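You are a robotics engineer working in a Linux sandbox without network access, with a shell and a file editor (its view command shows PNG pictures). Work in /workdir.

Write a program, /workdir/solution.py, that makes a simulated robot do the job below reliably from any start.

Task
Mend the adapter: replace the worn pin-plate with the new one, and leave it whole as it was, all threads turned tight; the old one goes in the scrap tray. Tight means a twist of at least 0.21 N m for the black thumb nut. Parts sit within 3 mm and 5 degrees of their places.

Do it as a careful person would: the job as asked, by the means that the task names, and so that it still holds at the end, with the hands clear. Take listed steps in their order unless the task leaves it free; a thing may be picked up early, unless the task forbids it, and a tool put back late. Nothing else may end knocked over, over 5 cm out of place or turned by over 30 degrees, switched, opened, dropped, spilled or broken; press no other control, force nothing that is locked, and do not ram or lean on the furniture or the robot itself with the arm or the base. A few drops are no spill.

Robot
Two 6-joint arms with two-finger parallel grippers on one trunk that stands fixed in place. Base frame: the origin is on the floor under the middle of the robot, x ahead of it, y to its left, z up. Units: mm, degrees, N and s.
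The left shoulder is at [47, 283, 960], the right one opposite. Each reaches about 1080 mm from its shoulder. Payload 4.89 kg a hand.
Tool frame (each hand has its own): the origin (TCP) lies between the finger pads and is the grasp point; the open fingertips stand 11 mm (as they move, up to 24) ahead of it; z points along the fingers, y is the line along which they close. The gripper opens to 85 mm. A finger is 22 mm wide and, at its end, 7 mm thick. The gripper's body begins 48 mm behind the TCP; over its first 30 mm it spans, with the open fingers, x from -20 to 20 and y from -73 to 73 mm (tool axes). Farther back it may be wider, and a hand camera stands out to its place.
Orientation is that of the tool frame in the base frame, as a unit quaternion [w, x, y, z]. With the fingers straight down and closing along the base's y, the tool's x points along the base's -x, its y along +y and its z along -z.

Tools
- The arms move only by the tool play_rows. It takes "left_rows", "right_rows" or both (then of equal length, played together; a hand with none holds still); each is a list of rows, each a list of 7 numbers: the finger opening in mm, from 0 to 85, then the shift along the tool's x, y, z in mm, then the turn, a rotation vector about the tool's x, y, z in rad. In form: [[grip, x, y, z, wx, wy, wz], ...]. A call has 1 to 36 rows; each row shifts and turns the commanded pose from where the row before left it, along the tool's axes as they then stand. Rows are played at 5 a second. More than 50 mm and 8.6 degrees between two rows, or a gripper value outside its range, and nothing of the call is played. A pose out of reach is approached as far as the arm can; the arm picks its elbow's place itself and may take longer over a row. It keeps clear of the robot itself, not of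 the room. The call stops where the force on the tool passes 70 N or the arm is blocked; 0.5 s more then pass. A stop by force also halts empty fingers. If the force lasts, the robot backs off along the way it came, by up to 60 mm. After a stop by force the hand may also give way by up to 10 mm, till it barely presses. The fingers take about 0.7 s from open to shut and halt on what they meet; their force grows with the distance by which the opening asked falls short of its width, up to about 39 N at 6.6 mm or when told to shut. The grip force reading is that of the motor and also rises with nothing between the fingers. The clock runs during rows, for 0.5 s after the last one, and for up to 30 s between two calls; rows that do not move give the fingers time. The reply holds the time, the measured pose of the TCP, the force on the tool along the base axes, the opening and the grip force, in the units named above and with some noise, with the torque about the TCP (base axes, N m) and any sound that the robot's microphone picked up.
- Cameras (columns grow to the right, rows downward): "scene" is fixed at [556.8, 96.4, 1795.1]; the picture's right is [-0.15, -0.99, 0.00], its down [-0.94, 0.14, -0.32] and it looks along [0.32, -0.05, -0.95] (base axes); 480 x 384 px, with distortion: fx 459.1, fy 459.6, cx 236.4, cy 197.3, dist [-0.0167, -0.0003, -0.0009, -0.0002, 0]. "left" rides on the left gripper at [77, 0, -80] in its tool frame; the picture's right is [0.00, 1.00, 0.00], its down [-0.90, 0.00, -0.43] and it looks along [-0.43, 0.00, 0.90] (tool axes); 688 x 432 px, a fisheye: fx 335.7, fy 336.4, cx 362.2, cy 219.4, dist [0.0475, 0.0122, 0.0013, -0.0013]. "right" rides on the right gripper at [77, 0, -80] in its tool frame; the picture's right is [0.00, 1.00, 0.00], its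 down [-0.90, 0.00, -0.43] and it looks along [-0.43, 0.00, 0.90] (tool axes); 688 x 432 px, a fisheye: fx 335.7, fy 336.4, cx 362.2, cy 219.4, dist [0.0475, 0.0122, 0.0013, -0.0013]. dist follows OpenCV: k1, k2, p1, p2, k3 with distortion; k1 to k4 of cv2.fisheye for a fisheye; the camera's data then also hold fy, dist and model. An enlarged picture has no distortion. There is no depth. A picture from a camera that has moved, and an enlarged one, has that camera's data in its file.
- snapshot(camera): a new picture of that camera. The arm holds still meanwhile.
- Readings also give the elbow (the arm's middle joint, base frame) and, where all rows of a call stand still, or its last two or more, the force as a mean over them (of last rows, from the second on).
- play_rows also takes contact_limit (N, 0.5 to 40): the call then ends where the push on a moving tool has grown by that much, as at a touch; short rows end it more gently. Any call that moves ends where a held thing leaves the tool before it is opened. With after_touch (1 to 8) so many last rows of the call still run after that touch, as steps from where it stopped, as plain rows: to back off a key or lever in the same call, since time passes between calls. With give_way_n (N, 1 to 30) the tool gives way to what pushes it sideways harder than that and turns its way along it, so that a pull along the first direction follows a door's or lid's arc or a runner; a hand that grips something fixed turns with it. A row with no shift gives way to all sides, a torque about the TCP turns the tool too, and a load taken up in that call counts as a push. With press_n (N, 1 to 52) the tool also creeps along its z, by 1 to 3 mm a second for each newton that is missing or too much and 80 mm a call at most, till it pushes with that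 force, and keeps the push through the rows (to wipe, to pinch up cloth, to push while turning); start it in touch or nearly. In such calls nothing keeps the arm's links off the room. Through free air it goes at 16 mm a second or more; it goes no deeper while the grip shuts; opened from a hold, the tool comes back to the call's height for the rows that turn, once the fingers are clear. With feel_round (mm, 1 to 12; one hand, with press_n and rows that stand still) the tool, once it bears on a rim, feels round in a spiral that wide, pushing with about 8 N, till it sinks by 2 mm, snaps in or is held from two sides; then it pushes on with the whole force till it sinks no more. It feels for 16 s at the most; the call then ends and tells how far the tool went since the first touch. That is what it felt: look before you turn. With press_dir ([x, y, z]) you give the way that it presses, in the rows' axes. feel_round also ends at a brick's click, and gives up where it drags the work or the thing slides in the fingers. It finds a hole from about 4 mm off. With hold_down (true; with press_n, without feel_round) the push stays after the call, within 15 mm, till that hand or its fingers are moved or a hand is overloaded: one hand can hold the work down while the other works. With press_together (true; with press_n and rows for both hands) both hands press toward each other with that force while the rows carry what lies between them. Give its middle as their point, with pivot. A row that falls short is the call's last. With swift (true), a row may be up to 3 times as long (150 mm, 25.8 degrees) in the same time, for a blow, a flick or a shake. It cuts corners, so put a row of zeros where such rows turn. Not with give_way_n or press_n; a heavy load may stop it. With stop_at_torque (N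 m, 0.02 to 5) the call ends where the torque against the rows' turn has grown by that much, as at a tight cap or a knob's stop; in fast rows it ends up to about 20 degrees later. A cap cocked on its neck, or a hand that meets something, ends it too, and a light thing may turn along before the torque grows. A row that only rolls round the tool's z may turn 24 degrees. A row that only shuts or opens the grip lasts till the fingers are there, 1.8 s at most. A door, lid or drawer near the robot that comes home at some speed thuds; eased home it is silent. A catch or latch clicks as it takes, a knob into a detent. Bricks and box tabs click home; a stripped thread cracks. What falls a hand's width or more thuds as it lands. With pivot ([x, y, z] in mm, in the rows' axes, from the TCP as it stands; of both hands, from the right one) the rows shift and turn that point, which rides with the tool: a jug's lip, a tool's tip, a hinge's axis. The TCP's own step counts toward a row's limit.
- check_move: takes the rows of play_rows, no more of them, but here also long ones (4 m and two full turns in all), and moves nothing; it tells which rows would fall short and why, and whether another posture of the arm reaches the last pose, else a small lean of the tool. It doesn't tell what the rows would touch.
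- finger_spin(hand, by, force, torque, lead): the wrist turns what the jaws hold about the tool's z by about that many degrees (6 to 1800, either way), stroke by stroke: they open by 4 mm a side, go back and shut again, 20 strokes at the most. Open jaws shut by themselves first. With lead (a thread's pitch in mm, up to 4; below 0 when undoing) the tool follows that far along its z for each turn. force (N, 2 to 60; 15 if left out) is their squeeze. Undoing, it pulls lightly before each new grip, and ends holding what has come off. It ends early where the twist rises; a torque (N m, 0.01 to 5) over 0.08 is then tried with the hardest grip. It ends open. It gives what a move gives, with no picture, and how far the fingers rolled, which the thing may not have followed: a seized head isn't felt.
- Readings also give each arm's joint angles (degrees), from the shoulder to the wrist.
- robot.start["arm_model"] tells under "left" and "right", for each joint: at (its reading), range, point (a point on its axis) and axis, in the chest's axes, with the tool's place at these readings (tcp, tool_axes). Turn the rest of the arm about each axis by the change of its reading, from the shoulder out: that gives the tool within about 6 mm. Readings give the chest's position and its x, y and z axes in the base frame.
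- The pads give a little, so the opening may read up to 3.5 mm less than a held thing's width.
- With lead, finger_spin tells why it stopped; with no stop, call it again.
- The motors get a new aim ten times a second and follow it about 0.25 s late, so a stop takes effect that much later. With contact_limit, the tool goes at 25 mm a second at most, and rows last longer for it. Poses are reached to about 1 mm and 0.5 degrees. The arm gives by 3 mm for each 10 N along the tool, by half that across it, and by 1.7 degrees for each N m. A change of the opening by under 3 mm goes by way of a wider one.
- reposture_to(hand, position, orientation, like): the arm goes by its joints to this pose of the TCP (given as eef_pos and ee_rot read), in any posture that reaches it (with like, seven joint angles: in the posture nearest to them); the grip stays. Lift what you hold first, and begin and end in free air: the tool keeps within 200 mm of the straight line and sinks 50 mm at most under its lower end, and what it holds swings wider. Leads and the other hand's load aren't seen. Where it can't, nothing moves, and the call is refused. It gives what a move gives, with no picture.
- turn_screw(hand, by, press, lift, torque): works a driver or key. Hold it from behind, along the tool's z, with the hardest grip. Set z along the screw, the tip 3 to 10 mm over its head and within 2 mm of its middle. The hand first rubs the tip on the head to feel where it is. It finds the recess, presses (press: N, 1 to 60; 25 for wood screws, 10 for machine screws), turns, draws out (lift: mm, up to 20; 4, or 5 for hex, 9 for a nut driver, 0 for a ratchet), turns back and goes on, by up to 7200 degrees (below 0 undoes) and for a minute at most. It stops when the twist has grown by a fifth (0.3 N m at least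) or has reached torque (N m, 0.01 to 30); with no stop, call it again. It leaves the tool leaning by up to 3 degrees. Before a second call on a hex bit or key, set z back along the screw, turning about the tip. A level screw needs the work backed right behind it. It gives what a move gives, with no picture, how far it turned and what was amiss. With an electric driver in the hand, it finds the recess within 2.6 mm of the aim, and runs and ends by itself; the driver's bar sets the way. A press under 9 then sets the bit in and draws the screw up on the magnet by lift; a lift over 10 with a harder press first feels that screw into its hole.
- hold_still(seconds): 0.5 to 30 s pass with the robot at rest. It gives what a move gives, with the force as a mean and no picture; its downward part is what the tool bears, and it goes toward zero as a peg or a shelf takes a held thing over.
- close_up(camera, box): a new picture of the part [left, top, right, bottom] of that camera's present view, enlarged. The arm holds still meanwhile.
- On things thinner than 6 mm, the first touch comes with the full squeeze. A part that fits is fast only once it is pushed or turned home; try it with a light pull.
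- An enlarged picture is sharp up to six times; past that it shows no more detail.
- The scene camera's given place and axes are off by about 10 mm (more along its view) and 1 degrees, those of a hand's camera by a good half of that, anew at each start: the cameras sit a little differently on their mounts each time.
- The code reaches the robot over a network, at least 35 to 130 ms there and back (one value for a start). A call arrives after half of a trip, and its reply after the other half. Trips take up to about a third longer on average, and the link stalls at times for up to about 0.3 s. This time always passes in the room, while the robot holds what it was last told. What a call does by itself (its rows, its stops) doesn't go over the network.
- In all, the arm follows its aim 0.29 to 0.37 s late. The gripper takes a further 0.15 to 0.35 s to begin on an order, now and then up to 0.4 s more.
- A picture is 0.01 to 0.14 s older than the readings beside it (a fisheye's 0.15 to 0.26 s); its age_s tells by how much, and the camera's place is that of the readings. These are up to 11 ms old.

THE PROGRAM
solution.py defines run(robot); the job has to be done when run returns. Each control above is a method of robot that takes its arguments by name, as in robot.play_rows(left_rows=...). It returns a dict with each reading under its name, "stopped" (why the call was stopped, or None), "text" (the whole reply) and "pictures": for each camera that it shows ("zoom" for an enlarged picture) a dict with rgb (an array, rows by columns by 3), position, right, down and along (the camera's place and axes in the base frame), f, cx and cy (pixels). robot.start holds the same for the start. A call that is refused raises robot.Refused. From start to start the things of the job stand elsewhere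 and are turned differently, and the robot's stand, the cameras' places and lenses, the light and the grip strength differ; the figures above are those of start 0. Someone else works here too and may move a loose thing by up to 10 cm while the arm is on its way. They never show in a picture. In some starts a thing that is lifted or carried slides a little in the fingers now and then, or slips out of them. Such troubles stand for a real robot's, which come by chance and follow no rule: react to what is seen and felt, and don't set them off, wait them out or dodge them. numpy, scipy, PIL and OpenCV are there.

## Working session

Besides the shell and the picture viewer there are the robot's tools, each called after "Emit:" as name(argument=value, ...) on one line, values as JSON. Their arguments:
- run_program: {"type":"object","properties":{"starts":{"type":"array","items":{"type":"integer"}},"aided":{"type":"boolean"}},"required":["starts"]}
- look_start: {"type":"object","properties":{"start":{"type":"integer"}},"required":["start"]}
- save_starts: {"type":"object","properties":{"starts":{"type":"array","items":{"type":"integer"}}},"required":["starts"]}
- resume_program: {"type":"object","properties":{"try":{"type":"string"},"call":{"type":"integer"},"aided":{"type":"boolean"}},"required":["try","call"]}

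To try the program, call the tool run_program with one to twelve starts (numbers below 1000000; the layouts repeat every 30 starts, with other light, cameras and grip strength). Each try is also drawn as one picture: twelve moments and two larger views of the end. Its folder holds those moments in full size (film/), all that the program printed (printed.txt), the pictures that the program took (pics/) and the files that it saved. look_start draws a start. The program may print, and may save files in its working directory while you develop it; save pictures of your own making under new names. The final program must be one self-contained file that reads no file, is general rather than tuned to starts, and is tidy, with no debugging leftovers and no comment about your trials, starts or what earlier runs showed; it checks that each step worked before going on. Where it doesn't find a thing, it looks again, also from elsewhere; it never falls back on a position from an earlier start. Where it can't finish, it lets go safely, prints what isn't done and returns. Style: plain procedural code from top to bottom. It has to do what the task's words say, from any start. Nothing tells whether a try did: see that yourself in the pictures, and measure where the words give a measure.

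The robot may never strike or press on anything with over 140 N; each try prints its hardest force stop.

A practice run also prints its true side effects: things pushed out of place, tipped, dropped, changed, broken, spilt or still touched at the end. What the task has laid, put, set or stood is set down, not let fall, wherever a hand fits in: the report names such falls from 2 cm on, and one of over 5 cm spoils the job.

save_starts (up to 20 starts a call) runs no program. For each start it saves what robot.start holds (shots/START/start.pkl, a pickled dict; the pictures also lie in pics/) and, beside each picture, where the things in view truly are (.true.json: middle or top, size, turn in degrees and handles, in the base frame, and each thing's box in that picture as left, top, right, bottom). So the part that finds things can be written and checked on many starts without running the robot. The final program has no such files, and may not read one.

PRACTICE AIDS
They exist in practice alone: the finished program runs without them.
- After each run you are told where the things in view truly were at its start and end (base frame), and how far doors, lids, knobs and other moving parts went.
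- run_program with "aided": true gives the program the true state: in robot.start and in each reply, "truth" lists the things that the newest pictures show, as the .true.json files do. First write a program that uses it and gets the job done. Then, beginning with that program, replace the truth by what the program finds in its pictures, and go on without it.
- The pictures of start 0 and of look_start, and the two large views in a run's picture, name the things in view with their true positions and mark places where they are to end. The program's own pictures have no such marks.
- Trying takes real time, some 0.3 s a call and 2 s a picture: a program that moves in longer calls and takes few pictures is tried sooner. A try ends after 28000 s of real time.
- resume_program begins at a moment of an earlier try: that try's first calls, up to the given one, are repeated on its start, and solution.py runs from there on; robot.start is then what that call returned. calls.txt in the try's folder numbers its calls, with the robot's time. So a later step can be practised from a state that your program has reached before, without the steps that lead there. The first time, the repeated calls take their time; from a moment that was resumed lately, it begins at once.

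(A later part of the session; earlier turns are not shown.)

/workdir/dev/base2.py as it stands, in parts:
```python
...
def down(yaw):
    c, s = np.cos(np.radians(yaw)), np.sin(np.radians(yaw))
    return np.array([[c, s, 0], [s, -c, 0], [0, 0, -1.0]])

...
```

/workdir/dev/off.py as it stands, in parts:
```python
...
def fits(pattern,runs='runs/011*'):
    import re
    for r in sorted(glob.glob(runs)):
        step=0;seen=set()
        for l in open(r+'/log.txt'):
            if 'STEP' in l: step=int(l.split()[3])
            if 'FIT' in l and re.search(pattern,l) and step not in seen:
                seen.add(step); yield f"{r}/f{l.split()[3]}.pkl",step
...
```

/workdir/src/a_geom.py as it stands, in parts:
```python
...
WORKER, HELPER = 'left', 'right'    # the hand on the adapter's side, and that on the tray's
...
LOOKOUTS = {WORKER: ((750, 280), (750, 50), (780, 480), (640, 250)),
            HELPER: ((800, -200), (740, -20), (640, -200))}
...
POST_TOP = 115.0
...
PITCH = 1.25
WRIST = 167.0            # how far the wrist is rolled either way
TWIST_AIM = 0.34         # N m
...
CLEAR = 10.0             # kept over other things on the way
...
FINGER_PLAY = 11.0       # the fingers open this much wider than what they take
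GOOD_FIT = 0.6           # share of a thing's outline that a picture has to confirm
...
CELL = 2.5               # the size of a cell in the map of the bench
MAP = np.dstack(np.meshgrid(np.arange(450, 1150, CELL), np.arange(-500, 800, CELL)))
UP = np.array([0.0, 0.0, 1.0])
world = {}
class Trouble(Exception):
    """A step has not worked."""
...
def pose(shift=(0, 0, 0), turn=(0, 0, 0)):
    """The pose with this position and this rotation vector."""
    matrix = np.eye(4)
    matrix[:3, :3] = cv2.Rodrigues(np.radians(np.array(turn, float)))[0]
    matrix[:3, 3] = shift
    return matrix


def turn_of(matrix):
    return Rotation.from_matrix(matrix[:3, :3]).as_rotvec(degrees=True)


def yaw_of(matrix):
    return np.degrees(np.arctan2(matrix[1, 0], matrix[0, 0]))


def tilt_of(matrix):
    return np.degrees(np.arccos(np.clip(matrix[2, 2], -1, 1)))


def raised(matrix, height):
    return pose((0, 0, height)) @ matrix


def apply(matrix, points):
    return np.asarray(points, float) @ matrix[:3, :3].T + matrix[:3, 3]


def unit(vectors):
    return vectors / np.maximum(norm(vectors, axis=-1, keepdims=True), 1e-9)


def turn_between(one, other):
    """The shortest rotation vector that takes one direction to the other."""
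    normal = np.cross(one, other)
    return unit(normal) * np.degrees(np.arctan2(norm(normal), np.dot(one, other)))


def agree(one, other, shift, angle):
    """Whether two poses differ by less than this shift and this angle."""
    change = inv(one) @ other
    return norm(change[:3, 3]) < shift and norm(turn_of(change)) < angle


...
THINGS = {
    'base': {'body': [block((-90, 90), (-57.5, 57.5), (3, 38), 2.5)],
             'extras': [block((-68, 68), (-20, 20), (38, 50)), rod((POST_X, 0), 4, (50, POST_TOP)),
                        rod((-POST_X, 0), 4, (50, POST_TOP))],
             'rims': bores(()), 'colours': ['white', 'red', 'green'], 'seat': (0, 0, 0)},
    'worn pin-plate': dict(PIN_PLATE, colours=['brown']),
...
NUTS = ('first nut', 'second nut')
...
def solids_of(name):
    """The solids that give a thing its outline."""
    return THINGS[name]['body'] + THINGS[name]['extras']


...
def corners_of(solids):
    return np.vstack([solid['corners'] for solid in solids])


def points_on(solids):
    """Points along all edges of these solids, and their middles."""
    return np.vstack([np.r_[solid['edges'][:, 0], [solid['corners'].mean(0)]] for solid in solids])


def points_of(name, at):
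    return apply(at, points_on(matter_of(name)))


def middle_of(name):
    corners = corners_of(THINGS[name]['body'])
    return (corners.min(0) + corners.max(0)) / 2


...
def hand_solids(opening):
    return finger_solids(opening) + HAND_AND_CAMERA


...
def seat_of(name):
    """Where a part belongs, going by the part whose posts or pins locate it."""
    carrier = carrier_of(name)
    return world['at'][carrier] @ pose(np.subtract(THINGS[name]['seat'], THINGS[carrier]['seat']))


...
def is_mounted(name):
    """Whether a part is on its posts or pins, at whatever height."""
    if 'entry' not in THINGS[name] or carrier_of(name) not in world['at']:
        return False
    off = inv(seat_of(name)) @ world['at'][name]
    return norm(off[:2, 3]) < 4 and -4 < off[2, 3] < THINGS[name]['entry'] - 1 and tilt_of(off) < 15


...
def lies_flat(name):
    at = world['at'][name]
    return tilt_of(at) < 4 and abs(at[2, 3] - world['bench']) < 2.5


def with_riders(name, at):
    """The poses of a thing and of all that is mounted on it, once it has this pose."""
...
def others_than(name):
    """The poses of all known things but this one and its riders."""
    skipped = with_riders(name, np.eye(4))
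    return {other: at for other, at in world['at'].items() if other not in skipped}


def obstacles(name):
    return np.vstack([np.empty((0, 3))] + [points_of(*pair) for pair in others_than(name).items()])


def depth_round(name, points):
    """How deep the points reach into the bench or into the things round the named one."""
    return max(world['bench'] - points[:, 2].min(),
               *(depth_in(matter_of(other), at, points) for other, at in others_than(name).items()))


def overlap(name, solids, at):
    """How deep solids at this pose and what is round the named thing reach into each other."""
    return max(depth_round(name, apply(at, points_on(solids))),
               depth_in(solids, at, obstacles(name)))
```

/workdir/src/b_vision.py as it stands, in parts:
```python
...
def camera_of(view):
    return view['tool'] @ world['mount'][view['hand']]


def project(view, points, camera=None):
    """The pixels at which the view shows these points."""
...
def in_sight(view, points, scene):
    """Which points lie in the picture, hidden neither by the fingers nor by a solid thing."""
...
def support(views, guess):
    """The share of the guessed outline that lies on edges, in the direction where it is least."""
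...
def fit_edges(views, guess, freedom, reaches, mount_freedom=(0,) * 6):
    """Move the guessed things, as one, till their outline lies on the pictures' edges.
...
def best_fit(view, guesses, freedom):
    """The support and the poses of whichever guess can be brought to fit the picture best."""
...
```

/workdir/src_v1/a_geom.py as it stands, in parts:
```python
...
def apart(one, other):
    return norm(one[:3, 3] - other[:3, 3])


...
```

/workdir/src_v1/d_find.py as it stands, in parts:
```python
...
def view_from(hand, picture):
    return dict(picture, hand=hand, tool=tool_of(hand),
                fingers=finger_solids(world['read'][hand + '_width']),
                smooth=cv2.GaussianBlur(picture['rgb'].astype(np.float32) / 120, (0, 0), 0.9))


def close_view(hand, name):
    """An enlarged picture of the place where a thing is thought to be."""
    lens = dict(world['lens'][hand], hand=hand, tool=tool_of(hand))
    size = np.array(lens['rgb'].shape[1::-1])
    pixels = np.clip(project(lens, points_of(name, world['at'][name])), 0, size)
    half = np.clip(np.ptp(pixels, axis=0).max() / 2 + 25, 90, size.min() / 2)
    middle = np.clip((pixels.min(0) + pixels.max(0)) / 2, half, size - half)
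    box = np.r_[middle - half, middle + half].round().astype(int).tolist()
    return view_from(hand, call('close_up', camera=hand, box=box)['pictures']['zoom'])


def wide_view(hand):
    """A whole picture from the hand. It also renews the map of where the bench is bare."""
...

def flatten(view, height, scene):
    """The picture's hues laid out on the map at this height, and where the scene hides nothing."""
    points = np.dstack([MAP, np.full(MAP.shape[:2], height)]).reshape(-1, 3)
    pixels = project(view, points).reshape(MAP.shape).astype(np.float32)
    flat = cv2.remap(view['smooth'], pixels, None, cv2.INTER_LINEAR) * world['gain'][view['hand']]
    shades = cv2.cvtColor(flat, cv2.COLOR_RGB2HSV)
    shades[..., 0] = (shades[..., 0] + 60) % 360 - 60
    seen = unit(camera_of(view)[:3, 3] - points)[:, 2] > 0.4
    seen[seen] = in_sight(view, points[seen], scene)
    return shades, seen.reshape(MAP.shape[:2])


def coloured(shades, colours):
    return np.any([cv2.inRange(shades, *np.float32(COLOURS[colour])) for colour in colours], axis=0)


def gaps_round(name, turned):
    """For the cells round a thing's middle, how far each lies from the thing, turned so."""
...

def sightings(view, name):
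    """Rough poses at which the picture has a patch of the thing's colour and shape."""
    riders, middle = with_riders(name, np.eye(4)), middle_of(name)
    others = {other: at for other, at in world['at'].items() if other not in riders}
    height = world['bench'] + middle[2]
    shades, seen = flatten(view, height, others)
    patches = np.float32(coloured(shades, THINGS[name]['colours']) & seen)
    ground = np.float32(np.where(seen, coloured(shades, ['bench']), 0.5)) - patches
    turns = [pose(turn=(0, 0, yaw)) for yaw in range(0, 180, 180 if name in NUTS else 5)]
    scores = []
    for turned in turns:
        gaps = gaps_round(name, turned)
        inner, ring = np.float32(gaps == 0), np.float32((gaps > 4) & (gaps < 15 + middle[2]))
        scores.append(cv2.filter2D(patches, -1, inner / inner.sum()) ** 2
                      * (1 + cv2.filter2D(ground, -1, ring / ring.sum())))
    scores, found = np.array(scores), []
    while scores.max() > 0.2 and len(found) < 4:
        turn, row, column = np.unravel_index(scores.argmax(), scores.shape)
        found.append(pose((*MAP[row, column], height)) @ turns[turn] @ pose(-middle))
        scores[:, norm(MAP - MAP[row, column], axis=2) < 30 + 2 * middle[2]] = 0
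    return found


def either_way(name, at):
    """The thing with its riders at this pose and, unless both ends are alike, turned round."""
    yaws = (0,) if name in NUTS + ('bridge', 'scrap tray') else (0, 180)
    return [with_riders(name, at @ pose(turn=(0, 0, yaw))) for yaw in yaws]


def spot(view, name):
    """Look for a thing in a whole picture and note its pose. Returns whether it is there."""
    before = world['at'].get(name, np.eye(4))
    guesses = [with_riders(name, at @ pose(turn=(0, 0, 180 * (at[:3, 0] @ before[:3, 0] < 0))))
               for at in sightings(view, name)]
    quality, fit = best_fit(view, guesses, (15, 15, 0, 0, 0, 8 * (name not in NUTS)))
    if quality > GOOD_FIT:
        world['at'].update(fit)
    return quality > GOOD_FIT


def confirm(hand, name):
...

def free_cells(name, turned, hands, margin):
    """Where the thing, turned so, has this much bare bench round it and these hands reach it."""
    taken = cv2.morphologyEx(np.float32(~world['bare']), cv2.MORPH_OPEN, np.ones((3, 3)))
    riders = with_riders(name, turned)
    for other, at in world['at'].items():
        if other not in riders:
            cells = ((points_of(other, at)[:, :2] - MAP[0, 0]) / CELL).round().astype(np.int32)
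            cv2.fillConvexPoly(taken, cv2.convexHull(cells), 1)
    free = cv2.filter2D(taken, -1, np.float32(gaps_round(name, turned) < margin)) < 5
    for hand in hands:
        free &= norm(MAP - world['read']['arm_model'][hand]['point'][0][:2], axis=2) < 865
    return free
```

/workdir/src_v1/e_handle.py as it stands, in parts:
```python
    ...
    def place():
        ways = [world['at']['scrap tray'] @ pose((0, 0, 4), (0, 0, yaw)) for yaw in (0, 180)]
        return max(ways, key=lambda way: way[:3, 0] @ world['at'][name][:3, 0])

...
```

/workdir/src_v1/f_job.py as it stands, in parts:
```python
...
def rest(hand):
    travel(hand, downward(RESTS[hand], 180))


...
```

View /tmp/m1.jpg

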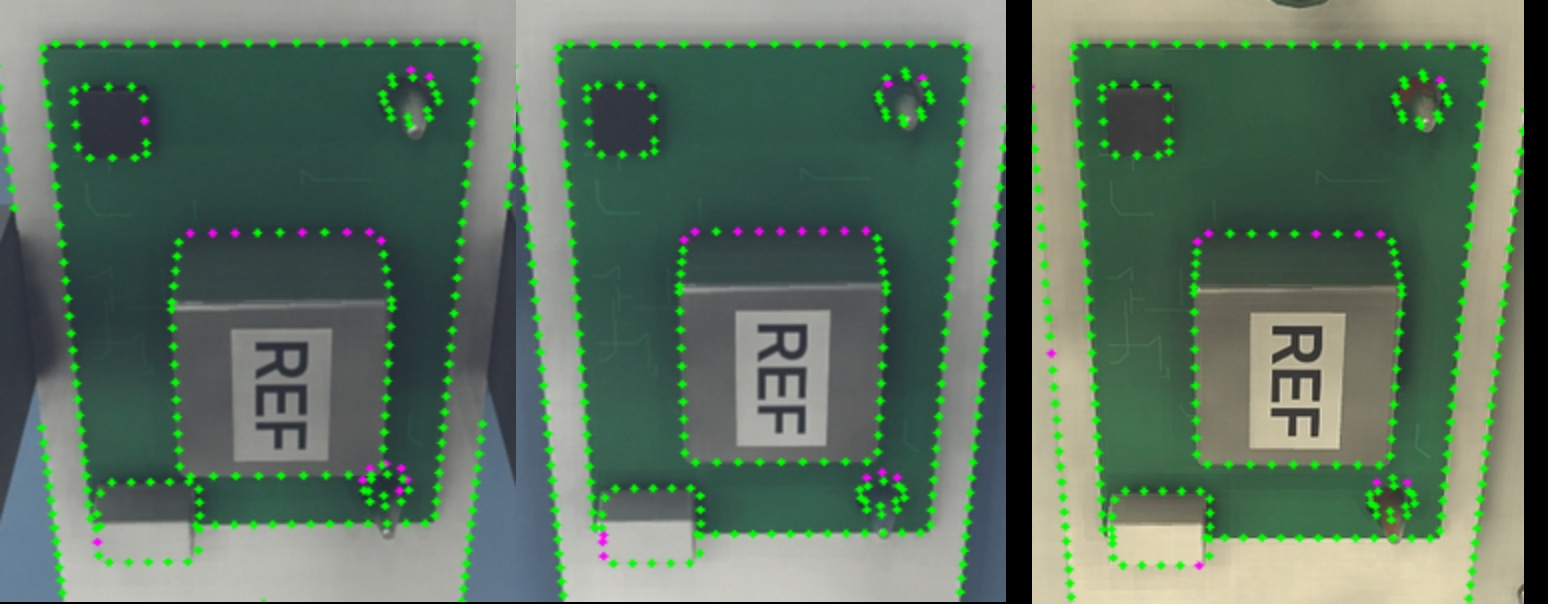

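```bash
cd /workdir && cat > src/c_motion.py <<'E'
# ---------------------------------------------------------------- moving

def call(control, **arguments):
    """Use one of the robot's controls and keep the readings that it gives."""
    try:
        reply = getattr(world['robot'], control)(**arguments)
    except world['robot'].Refused as refusal:
        raise Trouble(f'{control} was refused: {refusal}') from None
    world['read'].update(reply)
    return reply


def tool_of(hand):
    turn = Rotation.from_quat(np.roll(world['read'][hand + '_ee_rot'], -1))
    return pose(world['read'][hand + '_eef_pos'], turn.as_rotvec(degrees=True))


def downward(position, yaw, lean=(0, 0, 0)):
    """The tool's pose with the fingers down and its x turned to yaw, then leant over."""
    return pose(position, lean) @ pose(turn=(0, 0, yaw)) @ pose(turn=(180, 0, 0))


def lean_of(tool):
    return 180 - tilt_of(tool)


def shoulder_of(hand):
    return np.add(world['read']['arm_model'][hand]['point'][0], world['read']['chest position'])


def arm_heading(hand, tool):
    """The direction in which the arm stretches out for this tool pose."""
    arm = world['read']['arm_model'][hand]
    aside = np.subtract(arm['tcp'], arm['point'][0]) @ arm['axis'][1]
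    x, y, _ = apply(tool, (0, 0, -HAND_LENGTH)) - shoulder_of(hand)
    return np.degrees(np.arctan2(y, x) - np.arcsin(aside / np.hypot(x, y)))


def coordinates(hand, tool):
    """The position, yaw and lean of a tool pose. The yaw jumps only where the wrist can't go."""
    lean, outward = turn_between(-UP, tool[:3, 2]), arm_heading(hand, tool)
    return np.r_[tool[:3, 3], outward + (yaw_of(pose(turn=-lean) @ tool) - outward) % 360, lean]


def line(hand, start, end, step=40):
    """The poses on the straight way from start (left out) to end, a row apart."""
    first, last = coordinates(hand, start), coordinates(hand, end)
    way = last - first
    count = int(max(norm(way[:3]) / step, (abs(way[3]) + norm(way[4:])) / 8)) + 1
    return [downward(c[:3], c[3], c[4:]) for c in np.linspace(first, last, count + 1)[1:]]


def route(hand, end):
    """The poses on a way to end that rises, passes over what stands near it, and comes down."""
    start, name = tool_of(hand), world['held'].get(hand)
    points = obstacles(name)
    load = corners_of(hand_solids(world['read'][hand + '_width']))
    if name:
        load = np.r_[load, points_of(name, inv(start) @ world['at'][name])]
    way = [start] + line(hand, start, end, 30)
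    floors = [points[norm(points[:, :2] - tool[:2, 3], axis=1) < 115 + 4 * lean_of(tool), 2]
              .max(initial=world['bench'] + 30) + CLEAR for tool in way]
    heights = np.array([floor - (load @ tool[2, :3]).min() for floor, tool in zip(floors, way)])
    heights = np.minimum(np.maximum.accumulate(heights), np.maximum.accumulate(heights[::-1])[::-1])
    way = [raised(tool, max(0, height - tool[2, 3])) for height, tool in zip(heights, way)]
    across = [tool for a, b in zip(way, way[1:]) for tool in line(hand, a, b)]
    return (line(hand, start, way[0], 25) + [way[0]] + across + [way[-1]]
            + line(hand, way[-1], end, 25))


def rows_for(hand, poses):
    steps = [inv(a) @ b for a, b in zip([tool_of(hand)] + poses, poses)]
    return [np.r_[world['grip'][hand], step[:3, 3], np.radians(turn_of(step))].round(6).tolist()
            for step in steps]


def has_room(hand, name, tool, width):
    """Whether the arm is long enough for this pose at a thing, with its wrist and hand clear."""
    across = pose(turn=(0, 0, arm_heading(hand, tool)))[:3, 1]
    wrist = apply(tool, (0, 0, -HAND_LENGTH))
    knuckle = wrist + WRIST_LINK * unit(np.cross(across, tool[:3, 2]))
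    joints = np.array([wrist, knuckle + WRIST_LINK * across, knuckle, knuckle - WRIST_LINK * across])
    return (norm(knuckle - shoulder_of(hand)) < ARM_LENGTH and depth_round(name, joints) < -62
            and overlap(name, hand_solids(width + FINGER_PLAY), tool) < -0.5)


def reaches(hand, end):
    """Whether the arm can go to this pose."""
    poses = line(hand, tool_of(hand), end)[::-5][::-1]
    return 'fall short' not in call('check_move', **{hand + '_rows': rows_for(hand, poses)})['text']


def grips(hand):
    """Whether the fingers stand as far apart as the thing that they went for is wide."""
    return -4 < world['read'][hand + '_width'] - world['width'][hand] < 2.5


def lose(name):
    """Note that a thing and its riders have to be searched for, from where they last were."""
    for thing in with_riders(name, np.eye(4)):
        world['lost'][thing] = world['at'].pop(thing)


def follow(hand, poses, **limits):
    """Move through these poses and come to rest. Returns whether one of the limits stopped it."""
    start, rows = tool_of(hand), rows_for(hand, poses + [poses[-1]] * 2)
    for first in range(0, len(rows), 36):
        stopped = call('play_rows', **{hand + '_rows': rows[first:first + 36]}, **limits)['stopped']
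        if stopped:
            break
    if hand in world['held']:
        name = world['held'][hand]
        world['at'].update(with_riders(name, tool_of(hand) @ inv(start) @ world['at'][name]))
        if not grips(hand):
            lose(world['held'].pop(hand))
            set_grip(hand, world['width'][hand] + FINGER_PLAY)
            raise Trouble(f'the {name} has slipped out of the fingers')
    if stopped and not limits:
        raise Trouble(f'the {hand} arm stopped: {stopped}')
    return bool(stopped)


def move(hand, end, step=40, **limits):
    return follow(hand, line(hand, tool_of(hand), end, step), **limits)


def travel(hand, end):
    follow(hand, route(hand, end))


def set_grip(hand, opening):
    world['grip'][hand] = opening
    follow(hand, [tool_of(hand)])


def align(hand, goal, within=0.45):
    """Nudge the tool till its readings agree with the goal; the joints have some play."""
    for _ in range(7):
        miss = inv(tool_of(hand)) @ goal
        if max(norm(miss[:3, 3] * [1, 1, 0.3]), norm(turn_of(miss) * [0.5, 0.5, 1])) < within:
            break
        move(hand, goal, 10)


def lower(hand, depth, step, force=3):
    """Go straight down by this depth, or till a touch. Returns whether there was one."""
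    return move(hand, raised(tool_of(hand), -depth), step, contact_limit=force)


def roll(hand, angle, pitch=0.0, about=(0, 0, 0), **limits):
    """Turn round a line along the tool's z, following a thread of that pitch."""
    axis = tool_of(hand) @ pose(about)
    turns = np.linspace(0, angle, int(abs(angle) / 23.9) + 2)[1:]
    return follow(hand, [axis @ pose((0, 0, pitch * turn / 360), (0, 0, turn)) @ inv(pose(about))
                         for turn in turns], **limits)


def wrist_of(hand):
    """How far the wrist is rolled from its middle, in the sense that tightens."""
    arm = world['read']['arm_model'][hand]
    sense = np.sign(np.dot(arm['axis'][-1], arm['tool_axes'][2]))
    return sense * world['read'][hand + '_joint angles'][-1]
E
python - <<'E'
s=open('src/a_geom.py').read()
s=s.replace('''WRIST = 167.0 ''','''ARM_LENGTH = 817.0       # upper arm and forearm together
WRIST_LINK = 100.0       # between two joints of the wrist
HAND_LENGTH = 242.0      # from the last of them to the TCP
WRIST = 167.0 ''')
open('src/a_geom.py','w').write(s)
s=open('src/d_find.py').read()
s=s.replace("/ 2 + 25, 90, size.min() / 2)","/ 2 + 25, 150, size.min() / 2)")
s=s.replace('''def flatten(view, height, scene):
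    """The picture's hues laid out on the map at this height, and where the scene hides nothing."""
    points = np.dstack([MAP, np.full(MAP.shape[:2], height)]).reshape(-1, 3)
    pixels = project(view, points).reshape(MAP.shape).astype(np.float32)
    flat = cv2.remap(view['smooth'], pixels, None, cv2.INTER_LINEAR) * world['gain'][view['hand']]
    shades = cv2.cvtColor(flat, cv2.COLOR_RGB2HSV)
    shades[..., 0] = (shades[..., 0] + 60) % 360 - 60
    seen = unit(camera_of(view)[:3, 3] - points)[:, 2] > 0.4
    seen[seen] = in_sight(view, points[seen], scene)
    return shades, seen.reshape(MAP.shape[:2])
''','''def shades_of(hand, picture):
    """Hue, saturation and brightness of a picture from this hand."""
    shades = cv2.cvtColor(picture * world['gain'][hand], cv2.COLOR_RGB2HSV)
    shades[..., 0] = (shades[..., 0] + 60) % 360 - 60
    return shades


def flatten(view, height, scene):
    """The picture laid out on the map at this height, and where it shows nothing of the scene."""
    eye = camera_of(view)[:3, 3]
    rays = np.dstack([MAP, np.full(MAP.shape[:2], height)]).reshape(-1, 3) - eye
    points = eye + rays * (eye[2] - world['bench']) / (eye[2] - height)
    pixels = project(view, points).reshape(MAP.shape).astype(np.float32)
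    seen = unit(rays)[:, 2] < -0.4
    seen[seen] = in_sight(view, points[seen], scene)
    flat = cv2.remap(view['smooth'], pixels, None, cv2.INTER_LINEAR)
    return shades_of(view['hand'], flat), seen.reshape(MAP.shape[:2])
''')
a,b=s.index('def sightings('),s.index('def free_cells(')
s=s[:a]+'''def sightings(view, name):
    """Rough poses at which the picture has a patch of the thing's colour and shape."""
    middle = middle_of(name)
    height = world['bench'] + middle[2]
    shades, seen = flatten(view, height, others_than(name))
    patches = np.float32(coloured(shades, THINGS[name]['colours']) & seen)
    ground = np.float32(np.where(seen, coloured(shades, ['bench']), 0.5)) - patches
    turns = [pose(turn=(0, 0, yaw)) for yaw in range(0, 180, 180 if name in NUTS else 5)]
    scores = []
    for turned in turns:
        gaps = gaps_round(name, turned)
        inner, ring = np.float32(gaps == 0), np.float32((gaps > 4) & (gaps < 15 + middle[2]))
        scores.append(cv2.filter2D(patches, -1, inner / inner.sum()) ** 2
                      * (1 + cv2.filter2D(ground, -1, ring / ring.sum())))
    scores, found = np.array(scores), []
    while scores.max() > 0.2 and len(found) < 4:
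        turn, row, column = np.unravel_index(scores.argmax(), scores.shape)
        found.append(pose((*MAP[row, column], height)) @ turns[turn] @ pose(-middle))
        scores[:, norm(MAP - MAP[row, column], axis=2) < 30 + 2 * middle[2]] = 0
    return found


def adopt(view, guesses, shift, angle):
    """Note the best of the guesses, slid and turned to fit the view. Returns whether it fits."""
    quality, fit = best_fit(view, guesses, (shift, shift, 0, 0, 0, angle))
    if quality > GOOD_FIT:
        world['at'].update(fit)
    return quality > GOOD_FIT


def spot(view, name):
    """Look in a whole picture for a thing that stands on the bench. Returns whether it is there."""
    before = world['at'].get(name, np.eye(4))
    guesses = [with_riders(name, at @ pose(turn=(0, 0, 180 * (at[:3, 0] @ before[:3, 0] < 0))))
               for at in sightings(view, name)]
    return adopt(view, guesses, 15, 8)


def confirm(hand, name):
    """Measure a thing that should lie where it was last seen. Returns whether it does."""
    either_way = name not in NUTS + ('base', 'bridge', 'scrap tray') and not is_mounted(name)
    guesses = [with_riders(name, world['at'][name] @ pose(turn=(0, 0, yaw)))
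               for yaw in ((0, 180) if either_way else (0,))]
    return adopt(close_view(hand, name), guesses, 8, 5)


def lookouts(hand):
    return [downward((x, y, world['bench'] + 290), 180) for x, y in LOOKOUTS[hand]]


def find(hand, name):
    """Locate a thing: where it was last seen, else anywhere in sight, else from elsewhere."""
    known = name in world['at']
    if known and confirm(hand, name):
        return
    if not known or lies_flat(name):
        for lookout in [tool_of(hand)] * known + lookouts(hand):
            travel(hand, lookout)
            if spot(wide_view(hand), name):
                return
    if known and 'holds' in THINGS[name]:
        lose(name)
    raise Trouble(f'the {name} is not to be seen')


def is_still_there(hand, name):
    """Locate a thing anew. Returns whether it is as near to the hand as it was thought to be."""
    before = inv(tool_of(hand)) @ world['at'][name]
    find(hand, name)
    return agree(before, inv(tool_of(hand)) @ world['at'][name], 8, 15)


def hover(hand, names, place):
    """Go to the tool pose that place() gives, till a look at these things bears it out."""
    for _ in range(5):
        travel(hand, place())
        if all(is_still_there(hand, name) for name in names):
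            return
    raise Trouble(f'the hand does not get over the {names[-1]}')


def calibrate(hand, names):
    """Find these things, stacked as one, and measure the camera's mount on views all round them."""
    def stack(at):
        return {name: at @ pose(np.subtract(THINGS[name]['seat'], THINGS[first]['seat']))
                for name in names}

    first, given, play = names[0], world['mount'][hand], (6, 6, 6, 1, 1, 1)
    for lookout in lookouts(hand) * 2:
        travel(hand, lookout)
        view = wide_view(hand)
        quality, fit = best_fit(view, map(stack, sightings(view, first)), (15, 15, 6, 0, 0, 8))
        if quality < GOOD_FIT - 0.2:
            continue
        at = raised(fit[first], world['bench'] - fit[first][2, 3])
        world['at'].update(stack(at))
        wide, close = [view], []
        for yaw, lean in ((90, 0), (180, 0), (180, 30), (270, 0)):
            middle = np.mean([place[:3, 3] for place in stack(at).values()], axis=0)
            travel(hand, downward(middle, yaw) @ pose(turn=(0, -lean, 0)) @ pose((0, 0, -124)))
            wide.append(view_from(hand, call('snapshot', camera=hand)['pictures'][hand]))
            at = fit_edges(wide, stack(at), (20, 20, 0, 0, 0, 5), (40, 24, 16, 8, 4), play)[first]
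            world['at'].update(stack(at))
            close.append(close_view(hand, first))
        fit = max(stack(at), stack(at @ pose(turn=(0, 0, 180))), key=lambda way: support(close, way))
        fit = fit_edges(close, fit, (20, 20, 3 * (hand == WORKER), 0, 0, 10), (6, 4, 3, 2), play)
        if min(support([view], fit) for view in close) > GOOD_FIT:
            world['at'].update(fit)
            world['bench'] = fit[first][2, 3]
            return
        world['mount'][hand] = given
    raise Trouble(f'the {first} is not to be seen')


'''+s[b:]
s=s[:s.index('def free_cells(')]+'''def free_cells(name, turned, hands, margin):
    """Where the thing, turned so, has this much bare bench round it and these hands reach it."""
    taken = cv2.morphologyEx(np.float32(~world['bare']), cv2.MORPH_OPEN, np.ones((3, 3)))
    for other, at in others_than(name).items():
        cells = ((points_of(other, at)[:, :2] - MAP[0, 0]) / CELL).round().astype(np.int32)
        cv2.fillConvexPoly(taken, cv2.convexHull(cells), 1)
    free = cv2.filter2D(taken, -1, np.float32(gaps_round(name, turned) < margin)) < 5
    for hand in hands:
        free &= norm(MAP - shoulder_of(hand)[:2], axis=2) < 865
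    return free


# ---------------------------------------------------------------- finding what has fallen

def colour_fits(views, name, place):
    """Poses near the place at which the thing, lying any way, has its colours in all views."""
    colours, centred = THINGS[name]['colours'], pose(-middle_of(name))
    points = apply(centred, points_on(THINGS[name]['body']))[::5] * 0.95
    gaps = [cv2.distanceTransform(
        np.uint8(~coloured(shades_of(view['hand'], view['smooth']), colours)), cv2.DIST_L2, 5)
        for view in views]

    def misses(values):
        placed = apply(pose(values[:3], values[3:]), points)
        return np.concatenate([
            map_coordinates(gap, project(view, placed).T[::-1], float, order=1, mode='nearest')
            for view, gap in zip(views, gaps)] + [np.maximum(world['bench'] - placed[:, 2], 0)])

    random = np.random.default_rng(0)
    starts = np.c_[random.normal(place, 60, (12000, 2)),
                   random.triangular(5, 5, POST_TOP, 12000) + world['bench'],
                   Rotation.from_quat(random.normal(size=(12000, 4))).as_rotvec(degrees=True)]
    starts = sorted(starts, key=lambda start: np.minimum(misses(start), 40).sum())[:60]
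    results = [least_squares(misses, start, loss='cauchy', f_scale=3, max_nfev=25)
               for start in starts]
    return [pose(result.x[:3], result.x[3:]) @ centred
            for result in sorted(results, key=lambda result: result.cost)[:30]]


def levelled(name, at):
    """The pose with the thing exactly on one of its sides, if it is nearly so."""
    nearest = max(np.r_[at[:3, :3].T, -at[:3, :3].T], key=lambda axis: axis[2])
    middle = apply(at, middle_of(name))
    level = pose(middle, turn_between(nearest, UP)) @ pose(-middle) @ at
    return level if np.abs(points_of(name, level) - points_of(name, at)).max() < 2.5 else at


def examine(hand, name, place):
    """Look at a place from several sides for a thing that may lie any way, also on the adapter."""
    def refined(at):
        return fit_edges(views, {name: at}, (10,) * 6, (16, 10, 6, 4, 3, 2))[name]

    def merit(at):
        unrest = max(abs(overlap(name, solids_of(name), at)) - 1, 0)
        return support(views, {name: at}) - 0.04 * min(unrest, 5) - tilt_of(at) / 4000

    views = []
    world['grip'][hand] = 85
    for offset in ((-30, 0), (-40, 120), (-140, 0), (-40, -120)):
        x, y = np.minimum(place, (world['at']['base'][0, 3] + 40, np.inf)) + offset
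        tool = downward((x, y, world['bench'] + 170), 180)
        if reaches(hand, tool):
            travel(hand, tool)
            views.append(wide_view(hand))
    if len(views) < 2:
        return False
    guesses = colour_fits(views, name, place)
    guesses += [raised(seat_of(name), height) for height in np.arange(0, THINGS[name]['entry'], 7)]
    at = max(map(refined, guesses), key=merit)
    pivot = pose(THINGS[name]['holds'][-1][0][2, 3] * UP)
    at = max((refined(at @ pivot @ pose(turn=(0, 0, yaw)) @ pose(turn=(over, 0, 0)) @ inv(pivot))
              for yaw, over in product((0, 180), (0, 90, 180, 270))), key=merit)
    if support(views, {name: at}) < GOOD_FIT or overlap(name, solids_of(name), at) > 4.5:
        return False
    world['at'][name] = levelled(name, at)
    return True


def search(hand, name):
    """Find a lost thing: under where it was last, else wherever something looks like it."""
    def places():
        yield world['lost'][name][:2, 3]
        for lookout in lookouts(hand):
            travel(hand, lookout)
            yield from (at[:2, 3] for at in sightings(wide_view(hand), name)[:2])

    if not any(examine(hand, name, place) for place in places()):
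        raise Trouble(f'the {name} is nowhere to be seen')
    del world['lost'][name]
'''
open('src/d_find.py','w').write(s)
E
```

```text
(no output)
```

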